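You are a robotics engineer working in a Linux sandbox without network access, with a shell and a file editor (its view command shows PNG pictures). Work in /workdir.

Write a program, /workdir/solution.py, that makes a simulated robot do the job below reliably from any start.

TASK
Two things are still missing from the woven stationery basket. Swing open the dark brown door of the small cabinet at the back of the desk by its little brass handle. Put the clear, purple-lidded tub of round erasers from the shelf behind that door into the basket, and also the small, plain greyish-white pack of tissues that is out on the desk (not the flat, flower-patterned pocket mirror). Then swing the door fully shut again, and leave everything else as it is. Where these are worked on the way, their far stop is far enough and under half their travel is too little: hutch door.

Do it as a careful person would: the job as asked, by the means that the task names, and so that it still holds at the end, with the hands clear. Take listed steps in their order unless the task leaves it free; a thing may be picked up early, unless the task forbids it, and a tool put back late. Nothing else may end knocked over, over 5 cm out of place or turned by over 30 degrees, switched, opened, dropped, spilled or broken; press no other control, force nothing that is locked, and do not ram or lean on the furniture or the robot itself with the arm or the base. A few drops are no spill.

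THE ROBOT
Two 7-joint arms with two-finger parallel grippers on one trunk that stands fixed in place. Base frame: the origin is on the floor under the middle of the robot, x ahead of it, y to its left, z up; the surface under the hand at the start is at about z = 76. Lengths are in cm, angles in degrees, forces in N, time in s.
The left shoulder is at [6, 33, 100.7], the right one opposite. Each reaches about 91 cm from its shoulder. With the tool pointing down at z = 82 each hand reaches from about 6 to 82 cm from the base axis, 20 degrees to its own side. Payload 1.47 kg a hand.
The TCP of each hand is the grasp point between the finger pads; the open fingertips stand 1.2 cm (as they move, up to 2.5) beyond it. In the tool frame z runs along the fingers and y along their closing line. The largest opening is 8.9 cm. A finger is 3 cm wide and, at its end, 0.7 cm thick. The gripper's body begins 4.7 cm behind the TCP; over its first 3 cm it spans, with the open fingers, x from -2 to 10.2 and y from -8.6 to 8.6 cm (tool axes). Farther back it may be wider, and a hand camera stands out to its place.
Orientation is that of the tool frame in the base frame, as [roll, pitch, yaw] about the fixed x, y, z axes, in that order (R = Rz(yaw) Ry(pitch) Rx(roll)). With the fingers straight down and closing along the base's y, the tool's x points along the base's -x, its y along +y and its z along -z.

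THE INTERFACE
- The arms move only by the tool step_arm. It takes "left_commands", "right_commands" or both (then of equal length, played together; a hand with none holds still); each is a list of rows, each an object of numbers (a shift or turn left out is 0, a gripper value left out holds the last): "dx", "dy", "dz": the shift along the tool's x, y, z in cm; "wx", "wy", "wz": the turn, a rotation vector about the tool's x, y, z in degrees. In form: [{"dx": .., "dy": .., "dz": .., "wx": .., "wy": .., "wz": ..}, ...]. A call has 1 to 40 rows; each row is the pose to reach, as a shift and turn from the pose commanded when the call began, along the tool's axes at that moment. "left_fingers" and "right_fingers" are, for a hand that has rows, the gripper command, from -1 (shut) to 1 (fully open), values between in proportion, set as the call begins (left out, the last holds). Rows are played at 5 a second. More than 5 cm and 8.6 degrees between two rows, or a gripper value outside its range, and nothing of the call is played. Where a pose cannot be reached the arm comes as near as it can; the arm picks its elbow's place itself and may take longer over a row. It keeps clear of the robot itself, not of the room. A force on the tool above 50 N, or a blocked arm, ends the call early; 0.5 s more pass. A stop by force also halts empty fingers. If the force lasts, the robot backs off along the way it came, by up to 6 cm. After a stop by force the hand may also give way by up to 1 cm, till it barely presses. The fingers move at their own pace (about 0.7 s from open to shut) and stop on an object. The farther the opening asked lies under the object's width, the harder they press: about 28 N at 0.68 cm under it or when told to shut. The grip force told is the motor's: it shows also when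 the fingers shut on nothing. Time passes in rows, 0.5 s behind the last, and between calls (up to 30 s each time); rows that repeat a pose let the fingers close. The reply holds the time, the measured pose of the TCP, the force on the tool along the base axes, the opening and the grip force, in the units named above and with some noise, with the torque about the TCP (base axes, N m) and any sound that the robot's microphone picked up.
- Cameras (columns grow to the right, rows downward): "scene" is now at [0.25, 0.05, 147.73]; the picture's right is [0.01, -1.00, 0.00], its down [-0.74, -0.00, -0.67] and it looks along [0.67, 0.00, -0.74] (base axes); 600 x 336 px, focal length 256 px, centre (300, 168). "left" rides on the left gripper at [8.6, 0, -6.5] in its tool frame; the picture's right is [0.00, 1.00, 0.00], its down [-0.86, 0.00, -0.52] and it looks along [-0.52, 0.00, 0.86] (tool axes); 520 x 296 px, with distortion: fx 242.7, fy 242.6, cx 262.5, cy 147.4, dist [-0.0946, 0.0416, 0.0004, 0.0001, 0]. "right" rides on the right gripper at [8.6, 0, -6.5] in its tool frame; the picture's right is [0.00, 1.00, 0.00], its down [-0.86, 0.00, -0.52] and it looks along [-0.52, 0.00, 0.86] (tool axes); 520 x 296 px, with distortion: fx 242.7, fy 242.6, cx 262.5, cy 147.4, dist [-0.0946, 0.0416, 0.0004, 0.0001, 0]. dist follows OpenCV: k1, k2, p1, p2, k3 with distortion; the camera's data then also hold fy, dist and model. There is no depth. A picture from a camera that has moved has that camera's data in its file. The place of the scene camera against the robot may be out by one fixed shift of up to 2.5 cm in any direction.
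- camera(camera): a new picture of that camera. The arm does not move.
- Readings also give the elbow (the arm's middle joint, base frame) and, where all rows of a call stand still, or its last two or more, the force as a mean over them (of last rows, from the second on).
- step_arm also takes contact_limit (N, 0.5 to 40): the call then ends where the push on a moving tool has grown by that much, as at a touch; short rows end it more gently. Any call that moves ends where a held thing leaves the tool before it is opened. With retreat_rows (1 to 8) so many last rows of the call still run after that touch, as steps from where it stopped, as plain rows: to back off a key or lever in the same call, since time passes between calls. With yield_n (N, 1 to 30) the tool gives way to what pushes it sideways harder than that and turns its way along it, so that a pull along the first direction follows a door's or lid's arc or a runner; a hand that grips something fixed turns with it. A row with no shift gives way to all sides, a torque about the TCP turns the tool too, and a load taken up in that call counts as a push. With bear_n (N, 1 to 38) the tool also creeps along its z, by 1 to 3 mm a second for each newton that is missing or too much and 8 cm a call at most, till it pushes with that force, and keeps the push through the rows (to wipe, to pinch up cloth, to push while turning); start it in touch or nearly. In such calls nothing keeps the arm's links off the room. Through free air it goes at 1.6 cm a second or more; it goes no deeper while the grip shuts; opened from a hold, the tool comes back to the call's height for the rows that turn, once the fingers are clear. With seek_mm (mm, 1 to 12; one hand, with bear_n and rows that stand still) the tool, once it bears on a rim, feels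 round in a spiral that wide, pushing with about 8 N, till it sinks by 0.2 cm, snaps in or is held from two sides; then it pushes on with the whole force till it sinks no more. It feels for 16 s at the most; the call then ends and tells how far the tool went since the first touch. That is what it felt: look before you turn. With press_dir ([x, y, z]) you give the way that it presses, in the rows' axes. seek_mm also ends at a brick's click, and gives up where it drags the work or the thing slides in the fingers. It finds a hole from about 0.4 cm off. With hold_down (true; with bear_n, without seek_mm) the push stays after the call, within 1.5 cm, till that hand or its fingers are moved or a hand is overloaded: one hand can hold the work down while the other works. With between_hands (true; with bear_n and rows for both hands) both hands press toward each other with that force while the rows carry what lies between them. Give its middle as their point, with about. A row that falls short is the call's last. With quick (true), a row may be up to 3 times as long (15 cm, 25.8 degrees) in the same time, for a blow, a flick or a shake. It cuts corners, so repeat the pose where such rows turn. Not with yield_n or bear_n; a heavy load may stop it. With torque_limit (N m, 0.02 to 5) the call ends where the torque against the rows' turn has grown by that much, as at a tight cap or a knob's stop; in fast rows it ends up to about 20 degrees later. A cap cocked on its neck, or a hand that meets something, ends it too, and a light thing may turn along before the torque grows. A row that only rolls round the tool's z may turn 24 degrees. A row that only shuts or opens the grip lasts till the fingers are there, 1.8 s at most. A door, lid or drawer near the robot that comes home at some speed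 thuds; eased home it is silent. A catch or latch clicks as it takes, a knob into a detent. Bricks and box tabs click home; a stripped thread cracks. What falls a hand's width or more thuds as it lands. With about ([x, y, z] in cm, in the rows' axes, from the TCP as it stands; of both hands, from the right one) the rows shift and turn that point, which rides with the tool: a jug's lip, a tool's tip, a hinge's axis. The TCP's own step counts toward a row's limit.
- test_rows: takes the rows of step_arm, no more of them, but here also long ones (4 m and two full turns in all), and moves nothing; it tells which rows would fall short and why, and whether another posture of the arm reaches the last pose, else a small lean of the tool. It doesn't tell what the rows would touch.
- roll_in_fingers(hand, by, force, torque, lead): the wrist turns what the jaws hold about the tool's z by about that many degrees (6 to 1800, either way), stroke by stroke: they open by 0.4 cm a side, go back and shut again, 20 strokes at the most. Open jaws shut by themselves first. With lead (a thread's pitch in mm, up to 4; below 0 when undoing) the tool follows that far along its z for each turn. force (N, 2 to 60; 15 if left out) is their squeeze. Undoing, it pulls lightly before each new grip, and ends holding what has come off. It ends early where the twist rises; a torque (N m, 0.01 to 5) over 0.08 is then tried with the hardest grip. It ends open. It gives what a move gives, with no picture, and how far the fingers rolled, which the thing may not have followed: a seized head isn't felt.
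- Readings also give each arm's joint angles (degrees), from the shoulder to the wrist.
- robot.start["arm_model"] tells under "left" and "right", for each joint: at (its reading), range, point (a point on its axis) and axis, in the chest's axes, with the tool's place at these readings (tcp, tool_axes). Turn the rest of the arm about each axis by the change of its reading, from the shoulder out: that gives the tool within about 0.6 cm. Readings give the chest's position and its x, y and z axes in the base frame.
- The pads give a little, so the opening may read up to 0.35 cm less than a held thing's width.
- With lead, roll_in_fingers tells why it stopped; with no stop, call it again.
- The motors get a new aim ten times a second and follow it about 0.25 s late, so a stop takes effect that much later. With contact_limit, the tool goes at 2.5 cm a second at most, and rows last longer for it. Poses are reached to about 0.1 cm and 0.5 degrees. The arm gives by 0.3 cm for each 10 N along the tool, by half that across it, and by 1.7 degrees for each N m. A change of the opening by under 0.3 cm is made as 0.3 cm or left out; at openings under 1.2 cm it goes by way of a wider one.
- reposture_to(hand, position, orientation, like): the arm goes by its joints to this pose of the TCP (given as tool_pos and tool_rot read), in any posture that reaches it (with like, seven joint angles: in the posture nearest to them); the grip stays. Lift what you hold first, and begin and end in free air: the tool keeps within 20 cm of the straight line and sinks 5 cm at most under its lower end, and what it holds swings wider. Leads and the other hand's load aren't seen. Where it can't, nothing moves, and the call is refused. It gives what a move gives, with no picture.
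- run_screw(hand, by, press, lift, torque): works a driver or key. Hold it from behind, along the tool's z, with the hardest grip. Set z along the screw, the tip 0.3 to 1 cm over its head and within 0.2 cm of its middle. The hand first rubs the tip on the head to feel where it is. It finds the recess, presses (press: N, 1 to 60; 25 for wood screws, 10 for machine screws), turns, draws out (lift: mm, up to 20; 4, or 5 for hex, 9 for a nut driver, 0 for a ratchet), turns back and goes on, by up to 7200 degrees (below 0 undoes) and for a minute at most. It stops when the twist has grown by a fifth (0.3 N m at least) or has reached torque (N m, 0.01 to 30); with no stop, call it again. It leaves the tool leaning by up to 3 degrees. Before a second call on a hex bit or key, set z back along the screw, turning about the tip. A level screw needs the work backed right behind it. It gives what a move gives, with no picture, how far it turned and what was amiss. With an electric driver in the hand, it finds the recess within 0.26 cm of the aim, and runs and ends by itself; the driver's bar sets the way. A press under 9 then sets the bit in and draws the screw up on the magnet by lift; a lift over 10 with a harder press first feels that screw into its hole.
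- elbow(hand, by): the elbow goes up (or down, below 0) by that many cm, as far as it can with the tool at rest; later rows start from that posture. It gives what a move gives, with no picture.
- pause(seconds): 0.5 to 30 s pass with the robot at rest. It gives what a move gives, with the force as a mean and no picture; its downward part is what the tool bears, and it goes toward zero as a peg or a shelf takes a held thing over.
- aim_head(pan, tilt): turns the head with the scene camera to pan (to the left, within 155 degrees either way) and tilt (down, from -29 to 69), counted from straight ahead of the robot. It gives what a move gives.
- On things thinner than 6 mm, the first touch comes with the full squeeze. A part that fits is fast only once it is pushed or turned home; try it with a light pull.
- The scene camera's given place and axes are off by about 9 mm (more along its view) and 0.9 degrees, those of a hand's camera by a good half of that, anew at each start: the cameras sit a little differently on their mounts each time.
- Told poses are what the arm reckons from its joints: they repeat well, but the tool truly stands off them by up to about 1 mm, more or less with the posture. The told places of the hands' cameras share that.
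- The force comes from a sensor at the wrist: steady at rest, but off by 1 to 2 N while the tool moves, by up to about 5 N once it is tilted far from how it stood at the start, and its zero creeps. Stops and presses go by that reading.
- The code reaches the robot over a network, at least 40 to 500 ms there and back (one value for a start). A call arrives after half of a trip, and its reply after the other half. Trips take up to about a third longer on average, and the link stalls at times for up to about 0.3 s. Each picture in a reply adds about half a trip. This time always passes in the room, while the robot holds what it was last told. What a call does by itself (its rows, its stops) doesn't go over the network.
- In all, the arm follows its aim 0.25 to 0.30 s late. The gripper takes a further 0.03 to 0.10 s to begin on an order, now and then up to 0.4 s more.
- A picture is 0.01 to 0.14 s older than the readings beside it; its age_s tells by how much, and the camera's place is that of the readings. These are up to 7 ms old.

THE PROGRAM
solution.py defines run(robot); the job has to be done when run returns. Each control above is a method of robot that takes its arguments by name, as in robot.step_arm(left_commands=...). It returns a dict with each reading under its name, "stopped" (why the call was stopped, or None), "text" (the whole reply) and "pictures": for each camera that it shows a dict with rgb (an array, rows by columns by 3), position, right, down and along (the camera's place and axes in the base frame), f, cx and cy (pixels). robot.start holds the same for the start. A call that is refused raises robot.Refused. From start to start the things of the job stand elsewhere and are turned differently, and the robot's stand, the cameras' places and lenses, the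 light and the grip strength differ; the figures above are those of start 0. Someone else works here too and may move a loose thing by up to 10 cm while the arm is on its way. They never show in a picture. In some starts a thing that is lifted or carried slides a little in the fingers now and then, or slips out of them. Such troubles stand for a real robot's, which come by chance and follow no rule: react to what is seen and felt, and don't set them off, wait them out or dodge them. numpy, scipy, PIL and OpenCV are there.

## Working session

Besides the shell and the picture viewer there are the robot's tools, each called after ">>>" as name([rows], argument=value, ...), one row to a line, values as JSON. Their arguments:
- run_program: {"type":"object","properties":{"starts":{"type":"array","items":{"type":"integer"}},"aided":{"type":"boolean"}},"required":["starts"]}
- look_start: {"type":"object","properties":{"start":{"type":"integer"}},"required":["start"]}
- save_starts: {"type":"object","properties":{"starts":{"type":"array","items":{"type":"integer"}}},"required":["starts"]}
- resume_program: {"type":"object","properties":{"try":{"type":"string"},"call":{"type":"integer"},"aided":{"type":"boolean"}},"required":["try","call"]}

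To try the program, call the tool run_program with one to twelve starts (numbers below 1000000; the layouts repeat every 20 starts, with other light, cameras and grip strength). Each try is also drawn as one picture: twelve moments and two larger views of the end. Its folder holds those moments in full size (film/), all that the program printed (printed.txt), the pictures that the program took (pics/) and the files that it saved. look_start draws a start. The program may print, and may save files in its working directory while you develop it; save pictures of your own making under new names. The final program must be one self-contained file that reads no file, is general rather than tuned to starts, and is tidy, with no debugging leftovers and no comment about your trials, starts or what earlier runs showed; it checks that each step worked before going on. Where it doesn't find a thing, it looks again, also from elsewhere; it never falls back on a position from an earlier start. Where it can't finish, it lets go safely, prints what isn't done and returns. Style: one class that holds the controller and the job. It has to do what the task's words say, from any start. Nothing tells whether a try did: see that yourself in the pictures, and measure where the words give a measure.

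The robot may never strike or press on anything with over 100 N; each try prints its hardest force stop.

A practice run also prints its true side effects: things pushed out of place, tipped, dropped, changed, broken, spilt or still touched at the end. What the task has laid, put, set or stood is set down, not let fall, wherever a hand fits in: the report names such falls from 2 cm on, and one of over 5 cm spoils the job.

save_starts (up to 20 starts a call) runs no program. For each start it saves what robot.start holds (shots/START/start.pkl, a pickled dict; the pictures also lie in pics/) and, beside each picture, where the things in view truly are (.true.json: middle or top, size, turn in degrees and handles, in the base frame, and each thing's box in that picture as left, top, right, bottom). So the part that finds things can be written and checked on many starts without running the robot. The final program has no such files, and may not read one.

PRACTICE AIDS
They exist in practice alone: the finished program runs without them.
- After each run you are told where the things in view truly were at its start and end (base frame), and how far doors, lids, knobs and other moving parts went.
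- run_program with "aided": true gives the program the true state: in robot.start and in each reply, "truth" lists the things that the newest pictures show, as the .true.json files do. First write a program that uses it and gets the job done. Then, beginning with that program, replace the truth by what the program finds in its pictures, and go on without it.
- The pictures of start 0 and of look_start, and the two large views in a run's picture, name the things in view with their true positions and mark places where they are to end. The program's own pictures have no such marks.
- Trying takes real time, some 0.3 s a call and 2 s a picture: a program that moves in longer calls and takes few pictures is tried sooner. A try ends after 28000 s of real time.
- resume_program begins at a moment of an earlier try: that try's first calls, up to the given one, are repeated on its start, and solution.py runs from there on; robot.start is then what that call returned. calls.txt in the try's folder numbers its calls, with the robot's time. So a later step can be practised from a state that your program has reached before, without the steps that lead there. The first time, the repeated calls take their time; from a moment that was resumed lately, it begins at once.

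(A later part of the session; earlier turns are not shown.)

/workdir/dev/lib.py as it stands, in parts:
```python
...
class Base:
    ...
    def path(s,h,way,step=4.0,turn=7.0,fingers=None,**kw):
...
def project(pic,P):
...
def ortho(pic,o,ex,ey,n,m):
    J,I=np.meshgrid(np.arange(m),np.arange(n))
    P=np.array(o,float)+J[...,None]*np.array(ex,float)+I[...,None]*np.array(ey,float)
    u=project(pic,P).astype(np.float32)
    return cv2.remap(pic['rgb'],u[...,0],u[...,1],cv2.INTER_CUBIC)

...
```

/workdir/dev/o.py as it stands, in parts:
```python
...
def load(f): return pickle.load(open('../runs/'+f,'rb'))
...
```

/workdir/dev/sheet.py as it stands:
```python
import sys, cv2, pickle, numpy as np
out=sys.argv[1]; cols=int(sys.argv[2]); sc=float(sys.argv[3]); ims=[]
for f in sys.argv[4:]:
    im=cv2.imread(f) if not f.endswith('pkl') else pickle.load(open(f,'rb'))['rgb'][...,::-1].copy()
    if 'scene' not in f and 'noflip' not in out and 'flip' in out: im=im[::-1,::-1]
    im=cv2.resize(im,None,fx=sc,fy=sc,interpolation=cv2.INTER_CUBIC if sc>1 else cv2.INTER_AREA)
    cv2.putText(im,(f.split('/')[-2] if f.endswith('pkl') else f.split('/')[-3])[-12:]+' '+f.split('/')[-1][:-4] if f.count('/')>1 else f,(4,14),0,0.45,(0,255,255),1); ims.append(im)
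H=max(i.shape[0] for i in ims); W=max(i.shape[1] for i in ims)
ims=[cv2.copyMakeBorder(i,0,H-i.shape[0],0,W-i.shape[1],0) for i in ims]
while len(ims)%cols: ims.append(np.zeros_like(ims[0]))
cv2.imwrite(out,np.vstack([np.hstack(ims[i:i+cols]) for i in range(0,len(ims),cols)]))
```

>>> run_program(starts=[1,5,9,0,8,16], aided=true)

```text
start 1: the program ran to its end; ended at 82 s after 37 calls; force stops 0; side effects: none; picture: runs/016_start1/film.png
truly, at the start (base frame, cm): hutch door middle [89.6, 11.0, 104.5], turned to 0.0 degrees (shut 0.0, open 100.0); woven basket middle [68.3, -20.6, 80.9], turned -90.0 degrees; mini tissue pack middle [42.4, -0.1, 79.7], turned 3.0 degrees
truly, at the end (base frame, cm): hutch door middle [89.6, 11.0, 104.5], turned to 0.0 degrees (shut 0.0, open 100.0); woven basket middle [68.3, -20.6, 80.9], turned -90.0 degrees; mini tissue pack middle [42.4, -0.1, 79.7], turned 3.0 degrees; yellow satin scrunchie middle [89.4, 5.0, 87.4], turned -10.0 degrees; pink satin scrunchie middle [87.3, 5.1, 85.0], turned -30.0 degrees; wrapping cloth middle [100.0, 12.8, 118.4], its own corners [[90.0, 23.2, 118.4], [89.4, 3.4, 118.4], [109.3, 2.8, 118.6], [109.9, 22.5, 118.4]], 100% lying open; yellow mini pen middle [95.6, -7.4, 92.3], turned -90.0 degrees; green mini pen middle [95.6, -8.9, 92.3], turned -90.0 degrees; blue mini pen middle [97.2, -7.4, 92.3], turned -90.0 degrees; green legal pad middle [81.7, -10.9, 86.2], turned -85.0 degrees; black zip pouch middle [90.6, -12.0, 91.2], turned -90.0 degrees; purple legal pad middle [79.3, -11.6, 86.3], turned -68.0 degrees; white mini pen middle [97.2, -8.9, 92.3], turned -90.0 degrees; ribbed pot middle [88.2, 6.3, 80.6], turned -90.0 degrees; small pen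 cup middle [96.4, -8.2, 90.2], turned -90.0 degrees; blue pocket notebook cover middle [73.2, -7.7, 82.1], turned to -0.0 degrees (shut 0.0, open 175.0)
truly, parts that move: hutch door turns from 0 (shut) to 100 (open) degrees: 0 at the start, 0 to 0 on the way, 0 at the end; tomato gift tag turns from -40 (shut) to 40 (open) degrees: -0 at the start, -0 to -0 on the way, -0 at the end; lemon print bag clip lever turns from 0 (shut) to 20 (open) degrees: -0 at the start, -0 to -0 on the way, -0 at the end; grey floral bag clip lever turns from 0 (shut) to 20 (open) degrees: -0 at the start, -0 to -0 on the way, -0 at the end; correction tape supply reel turns from 0 (shut) to 360 (open) degrees: -0 at the start, -0 to -0 on the way, -0 at the end; biscuit clip lever turns from 0 (shut) to 16 (open) degrees: -0 at the start, -0 to -0 on the way, -0 at the end; blue pocket notebook cover turns from 0 (shut) to 175 (open) degrees: -0 at the start, -0 to -0 on the way, -0 at the end; rainbow pocket notebook cover turns from 0 (shut) to 175 (open) degrees: -0 at the start, -0 to -0 on the way, -0 at the end

start 5: the program ran to its end; ended at 71 s after 37 calls; force stops 0; side effects: none; picture: runs/016_start5/film.png
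truly, at the start (base frame, cm): hutch door middle [89.6, 26.0, 104.5], turned to 0.0 degrees (shut 0.0, open 100.0); woven basket middle [68.3, -5.6, 80.9], turned -90.0 degrees; mini tissue pack middle [36.2, 14.0, 79.7], turned -48.0 degrees
truly, at the end (base frame, cm): hutch door middle [89.6, 26.0, 104.5], turned to 0.0 degrees (shut 0.0, open 100.0); woven basket middle [68.3, -5.6, 80.9], turned -90.0 degrees; mini tissue pack middle [36.2, 14.0, 79.7], turned -48.0 degrees; yellow satin scrunchie middle [89.4, 20.0, 87.4], turned -10.0 degrees; pink satin scrunchie middle [87.3, 20.1, 85.0], turned -30.0 degrees; wrapping cloth middle [100.0, 27.8, 118.4], its own corners [[90.0, 38.2, 118.4], [89.4, 18.4, 118.4], [109.3, 17.8, 118.6], [109.9, 37.5, 118.4]], 100% lying open; yellow mini pen middle [95.6, 7.6, 92.3], turned -90.0 degrees; green mini pen middle [95.6, 6.1, 92.3], turned -90.0 degrees; green legal pad middle [81.7, 4.1, 86.2], turned -85.0 degrees; blue mini pen middle [97.2, 7.6, 92.3], turned -90.0 degrees; black zip pouch middle [90.6, 3.0, 91.2], turned -90.0 degrees; purple legal pad middle [79.3, 3.4, 86.3], turned -68.0 degrees; white mini pen middle [97.2, 6.1, 92.3], turned -90.0 degrees; small pen cup middle [96.4, 6.8, 90.2], turned -90.0 degrees; blue pocket notebook cover middle [73.2, 7.3, 82.1], turned to -0.0 degrees (shut 0.0, open 175.0); ribbed pot middle [88.2, 21.3, 80.6], turned -90.0 degrees
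truly, parts that move: hutch door turns from 0 (shut) to 100 (open) degrees: 0 at the start, 0 to 0 on the way, 0 at the end; tomato gift tag turns from -40 (shut) to 40 (open) degrees: -0 at the start, -0 to -0 on the way, -0 at the end; biscuit clip lever turns from 0 (shut) to 16 (open) degrees: -0 at the start, -0 to -0 on the way, -0 at the end; lemon print bag clip lever turns from 0 (shut) to 20 (open) degrees: -0 at the start, -0 to -0 on the way, -0 at the end; grey floral bag clip lever turns from 0 (shut) to 20 (open) degrees: -0 at the start, -0 to -0 on the way, -0 at the end; correction tape supply reel turns from 0 (shut) to 360 (open) degrees: -0 at the start, -0 to -0 on the way, -0 at the end; tie-dye memo pad cover turns from 0 (shut) to 190 (open) degrees: -0 at the start, -0 to -0 on the way, -0 at the end; blue pocket notebook cover turns from 0 (shut) to 175 (open) degrees: -0 at the start, -0 to -0 on the way, -0 at the end

start 9: the program ran to its end; ended at 56 s after 24 calls; force stops 0; side effects: none; picture: runs/016_start9/film.png
truly, at the start (base frame, cm): hutch door middle [89.6, -8.9, 104.5], turned to 0.0 degrees (shut 0.0, open 100.0); woven basket middle [68.3, -40.5, 80.9], turned -90.0 degrees; mini tissue pack middle [41.5, -20.3, 79.7], turned -159.0 degrees
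truly, at the end (base frame, cm): hutch door middle [89.6, -8.9, 104.5], turned to 0.0 degrees (shut 0.0, open 100.0); woven basket middle [68.3, -40.5, 80.9], turned -90.0 degrees; mini tissue pack middle [41.5, -20.3, 79.7], turned -159.0 degrees; yellow satin scrunchie middle [89.4, -15.0, 87.4], turned -10.0 degrees; pink satin scrunchie middle [87.3, -14.9, 85.0], turned -30.0 degrees; green legal pad middle [81.7, -30.9, 86.2], turned -85.0 degrees; black zip pouch middle [90.6, -31.9, 91.2], turned -90.0 degrees; wrapping cloth middle [100.0, -7.2, 118.4], its own corners [[90.0, 3.2, 118.4], [89.4, -16.5, 118.4], [109.3, -17.2, 118.6], [109.9, 2.5, 118.4]], 100% lying open; blue satin scrunchie middle [88.0, -14.9, 82.6], turned -50.0 degrees; blue pocket notebook cover middle [73.2, -27.7, 82.1], turned to -0.0 degrees (shut 0.0, open 175.0); rainbow pocket notebook cover middle [74.4, -30.3, 82.2], turned to -0.0 degrees (shut 0.0, open 175.0); letter sheet middle [99.7, -32.0, 118.4], its own corners [[90.2, -24.6, 118.4], [90.2, -39.4, 118.4], [109.2, -39.4, 118.4], [109.2, -24.6, 118.4]], 100% lying open; ribbed pot middle [88.2, -13.7, 80.6], turned -90.0 degrees; floral notebook cover middle [83.9, -42.2, 89.0], turned to -0.0 degrees (shut 0.0, open 185.0); mesh zip wallet middle [101.5, -32.0, 91.8], turned -90.0 degrees; pink lined pad middle [78.7, -40.5, 83.7], turned -92.0 degrees
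truly, parts that move: hutch door turns from 0 (shut) to 100 (open) degrees: 0 at the start, 0 to 0 on the way, 0 at the end; lemon print bag clip lever turns from 0 (shut) to 20 (open) degrees: -0 at the start, -0 to -0 on the way, -0 at the end; grey floral bag clip lever turns from 0 (shut) to 20 (open) degrees: -0 at the start, -0 to -0 on the way, -0 at the end; correction tape supply reel turns from 0 (shut) to 360 (open) degrees: -0 at the start, -0 to -0 on the way, -0 at the end; tomato gift tag turns from -40 (shut) to 40 (open) degrees: -0 at the start, -0 to -0 on the way, -0 at the end; correction tape takeup reel turns from 0 (shut) to 360 (open) degrees: -0 at the start, -0 to -0 on the way, -0 at the end; blue pocket notebook cover turns from 0 (shut) to 175 (open) degrees: -0 at the start, -0 to -0 on the way, -0 at the end; rainbow pocket notebook cover turns from 0 (shut) to 175 (open) degrees: -0 at the start, -0 to -0 on the way, -0 at the end

start 0: the program ran to its end; ended at 84 s after 37 calls; force stops 0; side effects: none; picture: runs/016_start0/film.png
truly, at the start (base frame, cm): hutch door middle [89.6, 21.1, 104.5], turned to 0.0 degrees (shut 0.0, open 100.0); woven basket middle [68.3, -10.5, 80.9], turned -90.0 degrees; mini tissue pack middle [35.7, 10.6, 79.7], turned -75.0 degrees
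truly, at the end (base frame, cm): hutch door middle [89.6, 21.1, 104.5], turned to 0.0 degrees (shut 0.0, open 100.0); woven basket middle [68.3, -10.5, 80.9], turned -90.0 degrees; mini tissue pack middle [35.7, 10.6, 79.7], turned -75.0 degrees; yellow satin scrunchie middle [89.4, 15.0, 87.4], turned -10.0 degrees; pink satin scrunchie middle [87.3, 15.1, 85.0], turned -30.0 degrees; wrapping cloth middle [100.0, 22.8, 118.4], its own corners [[90.0, 33.2, 118.4], [89.4, 13.5, 118.4], [109.3, 12.8, 118.6], [109.9, 32.5, 118.4]], 100% lying open; yellow mini pen middle [95.6, 2.6, 92.3], turned -90.0 degrees; green mini pen middle [95.6, 1.1, 92.3], turned -90.0 degrees; blue mini pen middle [97.2, 2.6, 92.3], turned -90.0 degrees; green legal pad middle [81.7, -0.9, 86.2], turned -85.0 degrees; black zip pouch middle [90.6, -1.9, 91.2], turned -90.0 degrees; purple legal pad middle [79.3, -1.6, 86.3], turned -68.0 degrees; white mini pen middle [97.2, 1.1, 92.3], turned -90.0 degrees; small pen cup middle [96.4, 1.9, 90.2], turned -90.0 degrees; ribbed pot middle [88.2, 16.3, 80.6], turned -90.0 degrees; blue pocket notebook cover middle [73.2, 2.3, 82.1], turned to -0.0 degrees (shut 0.0, open 175.0)
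truly, parts that move: hutch door turns from 0 (shut) to 100 (open) degrees: 0 at the start, 0 to 0 on the way, 0 at the end; tomato gift tag turns from -40 (shut) to 40 (open) degrees: -0 at the start, -0 to -0 on the way, -0 at the end; biscuit clip lever turns from 0 (shut) to 16 (open) degrees: -0 at the start, -0 to -0 on the way, -0 at the end; lemon print bag clip lever turns from 0 (shut) to 20 (open) degrees: -0 at the start, -0 to -0 on the way, -0 at the end; grey floral bag clip lever turns from 0 (shut) to 20 (open) degrees: -0 at the start, -0 to -0 on the way, -0 at the end; correction tape supply reel turns from 0 (shut) to 360 (open) degrees: -0 at the start, -0 to -0 on the way, -0 at the end; tie-dye memo pad cover turns from 0 (shut) to 190 (open) degrees: -0 at the start, -0 to -0 on the way, -0 at the end; blue pocket notebook cover turns from 0 (shut) to 175 (open) degrees: -0 at the start, -0 to -0 on the way, -0 at the end

start 8: the program ran to its end; ended at 81 s after 37 calls; force stops 0; side effects: none; picture: runs/016_start8/film.png
truly, at the start (base frame, cm): hutch door middle [89.6, 21.0, 104.5], turned to 0.0 degrees (shut 0.0, open 100.0); woven basket middle [68.3, -10.6, 80.9], turned -90.0 degrees; mini tissue pack middle [38.1, 11.0, 79.7], turned 110.0 degrees
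truly, at the end (base frame, cm): hutch door middle [89.6, 21.0, 104.5], turned to 0.0 degrees (shut 0.0, open 100.0); woven basket middle [68.3, -10.6, 80.9], turned -90.0 degrees; mini tissue pack middle [38.1, 11.0, 79.7], turned 110.0 degrees; yellow satin scrunchie middle [89.4, 15.0, 87.4], turned -10.0 degrees; pink satin scrunchie middle [87.3, 15.1, 85.0], turned -30.0 degrees; wrapping cloth middle [100.0, 22.8, 118.4], its own corners [[90.0, 33.2, 118.4], [89.4, 13.4, 118.4], [109.3, 12.8, 118.6], [109.9, 32.5, 118.4]], 100% lying open; yellow mini pen middle [95.6, 2.6, 92.3], turned -90.0 degrees; green mini pen middle [95.6, 1.1, 92.3], turned -90.0 degrees; blue mini pen middle [97.2, 2.6, 92.3], turned -90.0 degrees; green legal pad middle [81.7, -0.9, 86.2], turned -85.0 degrees; black zip pouch middle [90.6, -2.0, 91.2], turned -90.0 degrees; purple legal pad middle [79.3, -1.6, 86.3], turned -68.0 degrees; white mini pen middle [97.2, 1.1, 92.3], turned -90.0 degrees; small pen cup middle [96.4, 1.8, 90.2], turned -90.0 degrees; ribbed pot middle [88.2, 16.3, 80.6], turned -90.0 degrees; blue pocket notebook cover middle [73.2, 2.3, 82.1], turned to -0.0 degrees (shut 0.0, open 175.0)
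truly, parts that move: hutch door turns from 0 (shut) to 100 (open) degrees: 0 at the start, 0 to 0 on the way, 0 at the end; tomato gift tag turns from -40 (shut) to 40 (open) degrees: -0 at the start, -0 to -0 on the way, -0 at the end; biscuit clip lever turns from 0 (shut) to 16 (open) degrees: -0 at the start, -0 to -0 on the way, -0 at the end; lemon print bag clip lever turns from 0 (shut) to 20 (open) degrees: -0 at the start, -0 to -0 on the way, -0 at the end; grey floral bag clip lever turns from 0 (shut) to 20 (open) degrees: -0 at the start, -0 to -0 on the way, -0 at the end; correction tape supply reel turns from 0 (shut) to 360 (open) degrees: -0 at the start, -0 to -0 on the way, -0 at the end; tie-dye memo pad cover turns from 0 (shut) to 190 (open) degrees: -0 at the start, -0 to -0 on the way, -0 at the end; blue pocket notebook cover turns from 0 (shut) to 175 (open) degrees: -0 at the start, -0 to -0 on the way, -0 at the end

start 16: the program ran to its end; ended at 45 s after 24 calls; force stops 0; side effects: none; picture: runs/016_start16/film.png
truly, at the start (base frame, cm): hutch door middle [89.6, -8.9, 104.5], turned to 0.0 degrees (shut 0.0, open 100.0); woven basket middle [68.3, -40.5, 80.9], turned -90.0 degrees; mini tissue pack middle [34.7, -18.7, 79.7], turned -128.0 degrees
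truly, at the end (base frame, cm): hutch door middle [89.6, -8.9, 104.5], turned to 0.0 degrees (shut 0.0, open 100.0); woven basket middle [68.3, -40.5, 80.9], turned -90.0 degrees; mini tissue pack middle [34.7, -18.7, 79.7], turned -128.0 degrees; yellow satin scrunchie middle [89.4, -15.0, 87.4], turned -10.0 degrees; pink satin scrunchie middle [87.3, -14.9, 85.0], turned -30.0 degrees; green legal pad middle [81.7, -30.9, 86.2], turned -85.0 degrees; black zip pouch middle [90.6, -31.9, 91.2], turned -90.0 degrees; blue satin scrunchie middle [88.0, -14.9, 82.6], turned -50.0 degrees; wrapping cloth middle [100.0, -7.2, 118.4], its own corners [[90.0, 3.2, 118.4], [89.4, -16.5, 118.4], [109.3, -17.2, 118.6], [109.9, 2.5, 118.4]], 100% lying open; blue pocket notebook cover middle [73.2, -27.7, 82.1], turned to -0.0 degrees (shut 0.0, open 175.0); rainbow pocket notebook cover middle [74.4, -30.3, 82.2], turned to -0.0 degrees (shut 0.0, open 175.0); letter sheet middle [99.7, -32.0, 118.4], its own corners [[90.2, -24.6, 118.4], [90.2, -39.4, 118.4], [109.2, -39.4, 118.4], [109.2, -24.6, 118.4]], 100% lying open; ribbed pot middle [88.2, -13.7, 80.6], turned -90.0 degrees; floral notebook cover middle [83.9, -42.2, 89.0], turned to -0.0 degrees (shut 0.0, open 185.0); mesh zip wallet middle [101.5, -32.0, 91.8], turned -90.0 degrees; pink lined pad middle [78.7, -40.5, 83.7], turned -92.0 degrees
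truly, parts that move: hutch door turns from 0 (shut) to 100 (open) degrees: 0 at the start, 0 to 0 on the way, 0 at the end; lemon print bag clip lever turns from 0 (shut) to 20 (open) degrees: -0 at the start, -0 to -0 on the way, -0 at the end; grey floral bag clip lever turns from 0 (shut) to 20 (open) degrees: -0 at the start, -0 to -0 on the way, -0 at the end; correction tape supply reel turns from 0 (shut) to 360 (open) degrees: -0 at the start, -0 to -0 on the way, -0 at the end; tomato gift tag turns from -40 (shut) to 40 (open) degrees: -0 at the start, -0 to -0 on the way, -0 at the end; correction tape takeup reel turns from 0 (shut) to 360 (open) degrees: -0 at the start, -0 to -0 on the way, -0 at the end; blue pocket notebook cover turns from 0 (shut) to 175 (open) degrees: -0 at the start, -0 to -0 on the way, -0 at the end; rainbow pocket notebook cover turns from 0 (shut) to 175 (open) degrees: -0 at the start, -0 to -0 on the way, -0 at the end
```

```bash
cd /workdir && cut -c1-200 runs/016_start{1,5,9}/printed.txt | grep -v '^\s*$'; python3 dev/sheet.py pics/a.png 5 0.75 runs/016_start1/cal*_right.pkl runs/016_start1/cal*_left.pkl runs/016_start5/cal*_left.pkl runs/016_start9/cal*_right.pkl
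```

```text
0 r 17.5 [51.24, -32.13, 110.79] F [-0.8, 0.1, 0.4] w 8.89 0.0 q [  26  -22  -40  124   39   63 -122] 
1 r 20.1 [51.74, -24.99, 101.44] F [-0.3, -0.1, 0.5] w 8.89 0.1 q [  30  -22  -28  142   40   34 -134] 
posture off [  99.  -82.  -64.  103.  -43.   92. -128.] [  83.4  -21.5  -91.5  105.4   15.9   77.8 -173.1] None
2 r 24.5 [52.96, -35.07, 105.69] F [-0.4, 0.6, 0.8] w 8.89 0.1 q [  83  -22  -92  105   16   78 -173] 
posture off [  -3.   21.    5.   81.   17.   84. -156.] [ 135.6  -35.7 -114.3   81.3  -12.7   83.6 -137. ] None
3 r 29.3 [61.18, -24.21, 102.42] F [0.0, 0.8, -0.2] w 8.89 0.2 q [ 136  -36 -114   81  -13   84 -137] 
4 r 34.7 [43.75, -22.65, 110.75] F [-0.2, -0.6, 0.6] w 8.89 0.2 q [  56  -36  -33  125  -15   70 -136] 
0 l 44.7 [57.68, 4.34, 110.89] F [0.5, 0.2, -0.9] w 8.89 0.2 q [  25    8  -13   98   55   69 -126] 
1 l 47.3 [55.04, -2.45, 101.5] F [0.2, 0.2, -0.7] w 8.89 0.0 q [  34    7   -6  113   53   40 -139] 
2 l 50.3 [60.42, 5.85, 105.68] F [0.6, -1.4, -0.7] w 8.89 0.0 q [   6   30   10   68   31   88 -176] 
IK err 2.611241894194119
3 l 53.4 [62.18, -6.02, 101.74] F [0.4, 0.1, -0.7] w 8.89 0.1 q [  26   56    6   27   14   96 -148] 
4 l 57.5 [46.8, -1.15, 110.85] F [0.1, 0.0, -0.4] w 8.89 0.1 q [  30   -1    7   99    9   68 -157] 
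0 r 15.3 [54.04, -20.14, 110.92] F [0.2, -0.1, -0.1] w 8.89 0.0 q [  17   -8  -20  116   51   69 -128] 
1 r 17.3 [53.17, -13.01, 101.51] F [-0.2, 0.4, -0.2] w 8.89 0.1 q [  23  -10   -9  132   52   39 -141] 
2 r 21.0 [56.45, -22.49, 105.67] F [0.1, 0.8, -0.8] w 8.89 0.0 q [ -54   18   59   95   22   80 -175] 
3 r 24.0 [62.26, -10.62, 102.37] F [0.5, -0.7, 0.0] w 8.89 0.1 q [ -12   39   45   64   -7   88 -142] 
4 r 27.0 [44.64, -12.44, 110.76] F [0.4, 0.0, 0.0] w 8.89 0.1 q [ -23  -25   37  117   27   73 -171] 
0 l 37.1 [54.88, 17.51, 110.94] F [0.1, 0.2, 0.1] w 8.89 0.1 q [   7   -6   -7  113   53   69 -128] 
1 l 39.1 [53.47, 10.5, 101.51] F [-0.1, 0.2, -0.2] w 8.89 0.0 q [  14   -7    2  129   54   40 -143] 
2 l 42.2 [57.24, 19.53, 105.71] F [-0.3, -0.7, 0.3] w 8.89 0.0 q [ -43   19   50   92   23   80 -175] 
3 l 45.2 [62.28, 7.49, 102.37] F [-0.2, -0.3, 0.3] w 8.89 0.0 q [  -5   41   40   58   -5   90 -143] 
4 l 48.2 [45.11, 10.37, 110.78] F [-0.2, -0.3, 0.1] w 8.89 0.2 q [ -14  -20   33  115   22   71 -168] 
0 r 17.6 [48.3, -46.45, 110.85] F [-0.2, -1.1, -1.0] w 8.88 0.0 q [  -2  -21  -32  125   42   66 -125] 
1 r 20.5 [51.15, -40.12, 101.51] F [0.2, -1.0, -0.4] w 8.88 0.1 q [   3  -22  -21  142   43   36 -136] 
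2 r 25.1 [49.14, -49.72, 105.66] F [0.1, -0.3, -0.4] w 8.88 0.1 q [  61  -21  -89  107   17   78 -174] 
posture off [ -22.   19.    5.   84.   17.   84. -157.] [ 114.8  -33.6 -114.2   84.1  -11.    82.4 -138.1] None
3 r 30.1 [60.29, -42.51, 102.35] F [-0.2, -0.1, -0.9] w 8.88 0.1 q [ 115  -34 -114   84  -11   82 -138] 
4 r 35.8 [44.23, -35.15, 110.76] F [0.1, -0.5, -0.4] w 8.88 0.0 q [  37  -37  -32  126  -15   71 -136] 
```

View /workdir/pics/a.png

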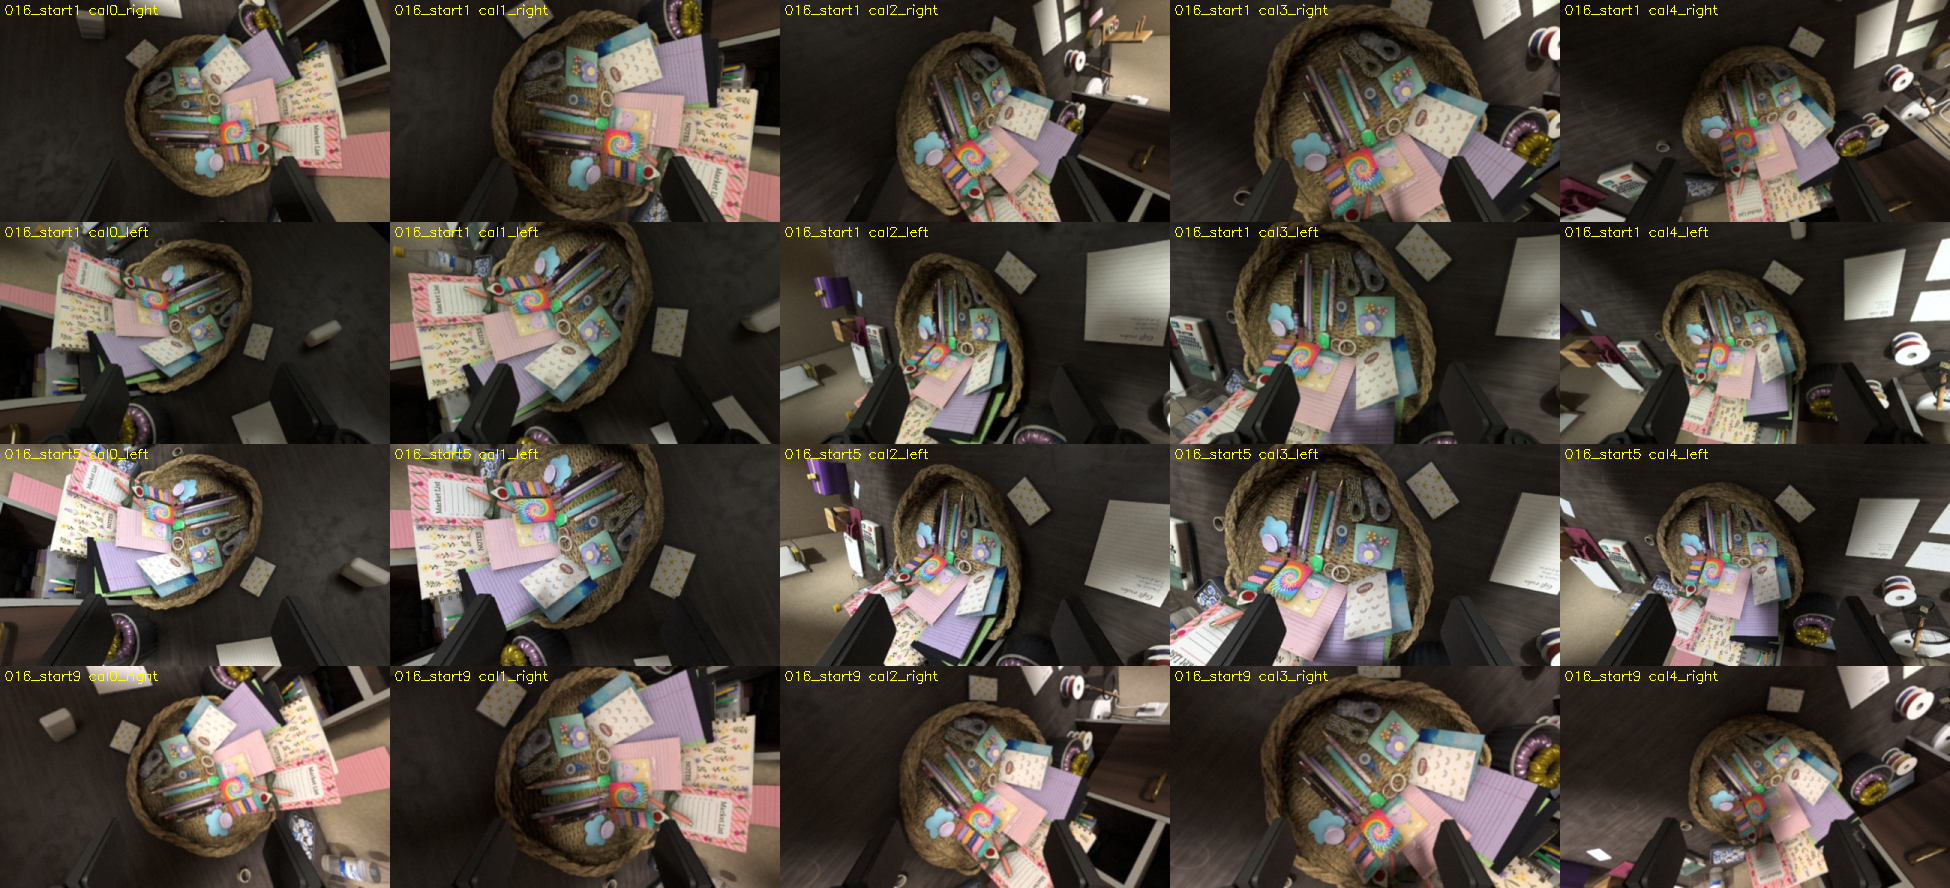

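```bash
cd /workdir && cat > dev/cal.py <<'E'
import sys,glob,itertools; sys.path.insert(0,'dev')
from lib import *
np.set_printoptions(suppress=True,precision=2,linewidth=170)
def rays(pic,uv):
    K=np.array([[pic['f'],0,pic['cx']],[0,pic.get('fy',pic['f']),pic['cy']],[0,0,1]])
    n=cv2.undistortPoints(np.asarray(uv,np.float64).reshape(-1,1,2),K,np.array(pic.get('dist',[0.]*5),float)).reshape(-1,2)
    return np.c_[n,np.ones(len(n))]
def axes(pic): return np.column_stack([pic['right'],pic['down'],pic['along']])
def feats(pic,s=2):
    g=cv2.cvtColor(pic['rgb'],cv2.COLOR_RGB2GRAY)
    g=(255*(g/255.)**.6).astype(np.uint8)
    g=cv2.resize(g,None,fx=s,fy=s,interpolation=cv2.INTER_CUBIC)
    k,d=cv2.SIFT_create(2000,contrastThreshold=.02,enable_precise_upscale=True).detectAndCompute(g,None)
    uv=(np.array([p.pt for p in k])+.5)/s-.5
    return rays(pic,uv),np.sqrt(d/d.sum(1,keepdims=True))
def fixed(pic,x):
    A=axes(pic); B=A@Rot.from_rotvec(x[3:],degrees=True).as_matrix()
    return dict(pic,position=np.array(pic['position'])+A@x[:3],right=B[:,0],down=B[:,1],along=B[:,2])
def calibrate(pics,verbose=False):
    F=[feats(p) for p in pics]; pairs=[]
    for i,j in itertools.combinations(range(len(pics)),2):
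        m=[a for a,b in cv2.BFMatcher().knnMatch(F[i][1],F[j][1],k=2) if a.distance<.8*b.distance]
        pairs.append((i,j,F[i][0][[a.queryIdx for a in m]],F[j][0][[a.trainIdx for a in m]]))
    def epi(x):
        V=[fixed(p,x) for p in pics]; out=[]
        for i,j,a,b in pairs:
            t=V[j]['position']-V[i]['position']; Ai,Aj=axes(V[i]),axes(V[j])
            la=np.cross(t,b@Aj.T)@Ai; lb=np.cross(t,a@Ai.T)@Aj
            out.append(240*(la*a).sum(1)/np.sqrt((la[:,:2]**2+lb[:,:2]**2).sum(1)))
        return np.concatenate(out)
    x=np.zeros(6)
    for sc in (3,1,.4):
        r=least_squares(lambda x:np.r_[epi(x),x*sc],x,loss='cauchy',f_scale=sc); x=r.x
    e=epi(x)
    if verbose: print([len(p[2]) for p in pairs],'inl',(abs(e)<1).sum(),len(e),'med',np.median(abs(e)).round(2),'x',x,'sd',np.sqrt(np.diag(np.linalg.inv(r.jac.T@r.jac)))*.4)
    return x
def blue(pic,B):
    s=10; o=np.array([B[0]+8,B[1]-5,77.5]); im=ortho(pic,o,[0,-1/s,0],[-1/s,0,0],160,160).astype(float)+5
    m=((im[...,2]>1.15*im[...,0])&(im[...,1]>1.12*im[...,0])).astype(np.uint8)
    m=cv2.morphologyEx(m,cv2.MORPH_OPEN,np.ones((9,9))); n,l,st,c=cv2.connectedComponentsWithStats(m); k=1+st[1:,4].argmax()
    return np.array([o[0]-(st[k,1]+st[k,3])/s-B[0],o[1]-(st[k,0]+st[k,2]/2)/s-B[1]])
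if __name__=='__main__':
  for d in sorted(glob.glob('runs/016_start*')):
    for h in ('right','left'):
        fs=sorted(glob.glob(d+'/cal*_%s.pkl'%h))
        if not fs: continue
        pics=[pickle.load(open(f,'rb')) for f in fs]; t=time.time()
        print(d,h,end=' '); x=calibrate(pics,True)
        B=[t for t in pics[0]['truth'] if t['name']=='woven basket'][0]['centre']
        a=np.array([blue(p,B) for p in pics]); c=np.array([blue(fixed(p,x),B) for p in pics])
        print('   raw',a.mean(0),a.std(0),'cal',c.mean(0),c.std(0),round(time.time()-t,1))
E
python3 dev/cal.py
```

```text
runs/016_start0 right [301, 372, 290, 243, 260, 306, 281, 226, 209, 140] inl 2098 2628 med 0.23 x [-0.33 -0.07 -0.09  0.19 -0.15 -0.2 ] sd [0.02 0.02 0.06 0.02 0.03 0.09]
   raw [ -3.28 -13.35] [0.07 0.29] cal [ -3.68 -13.47] [0.07 0.07] 1.0
runs/016_start0 left [345, 276, 270, 258, 193, 280, 299, 141, 177, 152] inl 1900 2391 med 0.22 x [ 0.1   0.22 -0.63 -0.03  0.52  0.35] sd [0.02 0.02 0.06 0.02 0.03 0.06]
   raw [ -3.16 -14.17] [0.34 0.15] cal [ -3.4  -13.68] [0.   0.02] 1.0
runs/016_start1 right [330, 362, 265, 218, 216, 257, 245, 194, 168, 109] inl 1902 2364 med 0.23 x [-0.07 -0.34  0.6  -0.24  0.02  0.3 ] sd [0.03 0.02 0.06 0.02 0.03 0.08]
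   raw [ -3.1  -13.43] [0.09 0.08] cal [ -3.32 -13.17] [0.04 0.02] 0.9
runs/016_start1 left [376, 273, 234, 266, 171, 344, 292, 125, 167, 168] inl 1923 2416 med 0.24 x [-0.28  0.45  0.15 -0.13  0.61 -0.45] sd [0.02 0.02 0.05 0.02 0.03 0.07]
   raw [ -3.88 -14.  ] [0.33 0.31] cal [ -3.3 -13.5] [0.   0.05] 0.9
runs/016_start16 right [300, 322, 213, 207, 213, 210, 241, 155, 171, 109] inl 1685 2141 med 0.18 x [-0.55 -0.05 -0.15  0.04  0.4   0.51] sd [0.02 0.02 0.05 0.02 0.03 0.09]
   raw [ -3.02 -13.48] [0.07 0.15] cal [ -3.42 -13.46] [0.04 0.06] 1.0
runs/016_start5 right [282, 296, 243, 206, 176, 245, 265, 192, 185, 156] inl 1762 2246 med 0.26 x [-0.42  0.05  0.94 -0.56 -0.31  0.83] sd [0.02 0.02 0.06 0.02 0.03 0.08]
   raw [ -3.44 -12.77] [0.48 0.11] cal [ -3.66 -13.15] [0.08 0.05] 1.0
runs/016_start5 left [356, 293, 243, 255, 189, 281, 333, 187, 181, 143] inl 2005 2461 med 0.21 x [ 0.27  0.15  1.34 -0.51 -0.43 -0.66] sd [0.02 0.01 0.05 0.02 0.02 0.06]
   raw [ -4.22 -14.09] [0.26 0.55] cal [ -3.38 -13.44] [0.04 0.05] 0.9
runs/016_start8 right [269, 322, 290, 229, 202, 279, 300, 206, 203, 134] inl 1951 2434 med 0.21 x [-0.41 -0.34  0.14  0.19  0.43 -0.06] sd [0.02 0.02 0.05 0.02 0.03 0.08]
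   raw [ -3.02 -13.54] [0.21 0.17] cal [ -3.4  -13.22] [0.   0.04] 1.0
runs/016_start8 left [237, 197, 232, 169, 150, 265, 274, 122, 154, 151] inl 1492 1951 med 0.3 x [ 0.24 -0.16 -0.15 -0.6  -0.25  0.01] sd [0.02 0.02 0.06 0.02 0.02 0.07]
   raw [ -3.62 -13.29] [0.2  0.35] cal [ -3.38 -13.22] [0.04 0.09] 0.8
runs/016_start9 right [278, 266, 195, 155, 170, 188, 172, 156, 125, 92] inl 1380 1797 med 0.26 x [ 0.25 -0.14 -0.3   0.32 -0.23 -1.13] sd [0.02 0.01 0.06 0.02 0.02 0.11]
   raw [ -3.36 -13.58] [0.22 0.04] cal [ -3.14 -13.33] [0.08 0.04] 0.9
```

```bash
cd /workdir && cat > dev/v1.py <<'E'
import sys,glob; sys.path.insert(0,'dev')
from lib import *
ims=[]
for f in sorted(glob.glob('runs/00[678]*/head0_scene.pkl')):
    p=pickle.load(open(f,'rb')); t=[t for t in p['truth'] if 'hutch' in t['name']][0]; H=np.array(t['handles'][0])
    u=project(p,H[None])[0].astype(int); im=p['rgb'][max(0,u[1]-45):,u[0]-75:u[0]+65][:100,:,::-1]
    ims.append(cv2.resize(im,None,fx=3.3,fy=3.3,interpolation=cv2.INTER_CUBIC))
cv2.imwrite('pics/a.png',np.vstack([np.hstack(ims[i:i+4]) for i in range(0,16,4)]))
E
python3 dev/v1.py; python3 dev/sheet.py pics/b.png 3 1.1 runs/016_start{1,9,8}/han[012]*.pkl
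```

```text
(no output)
```

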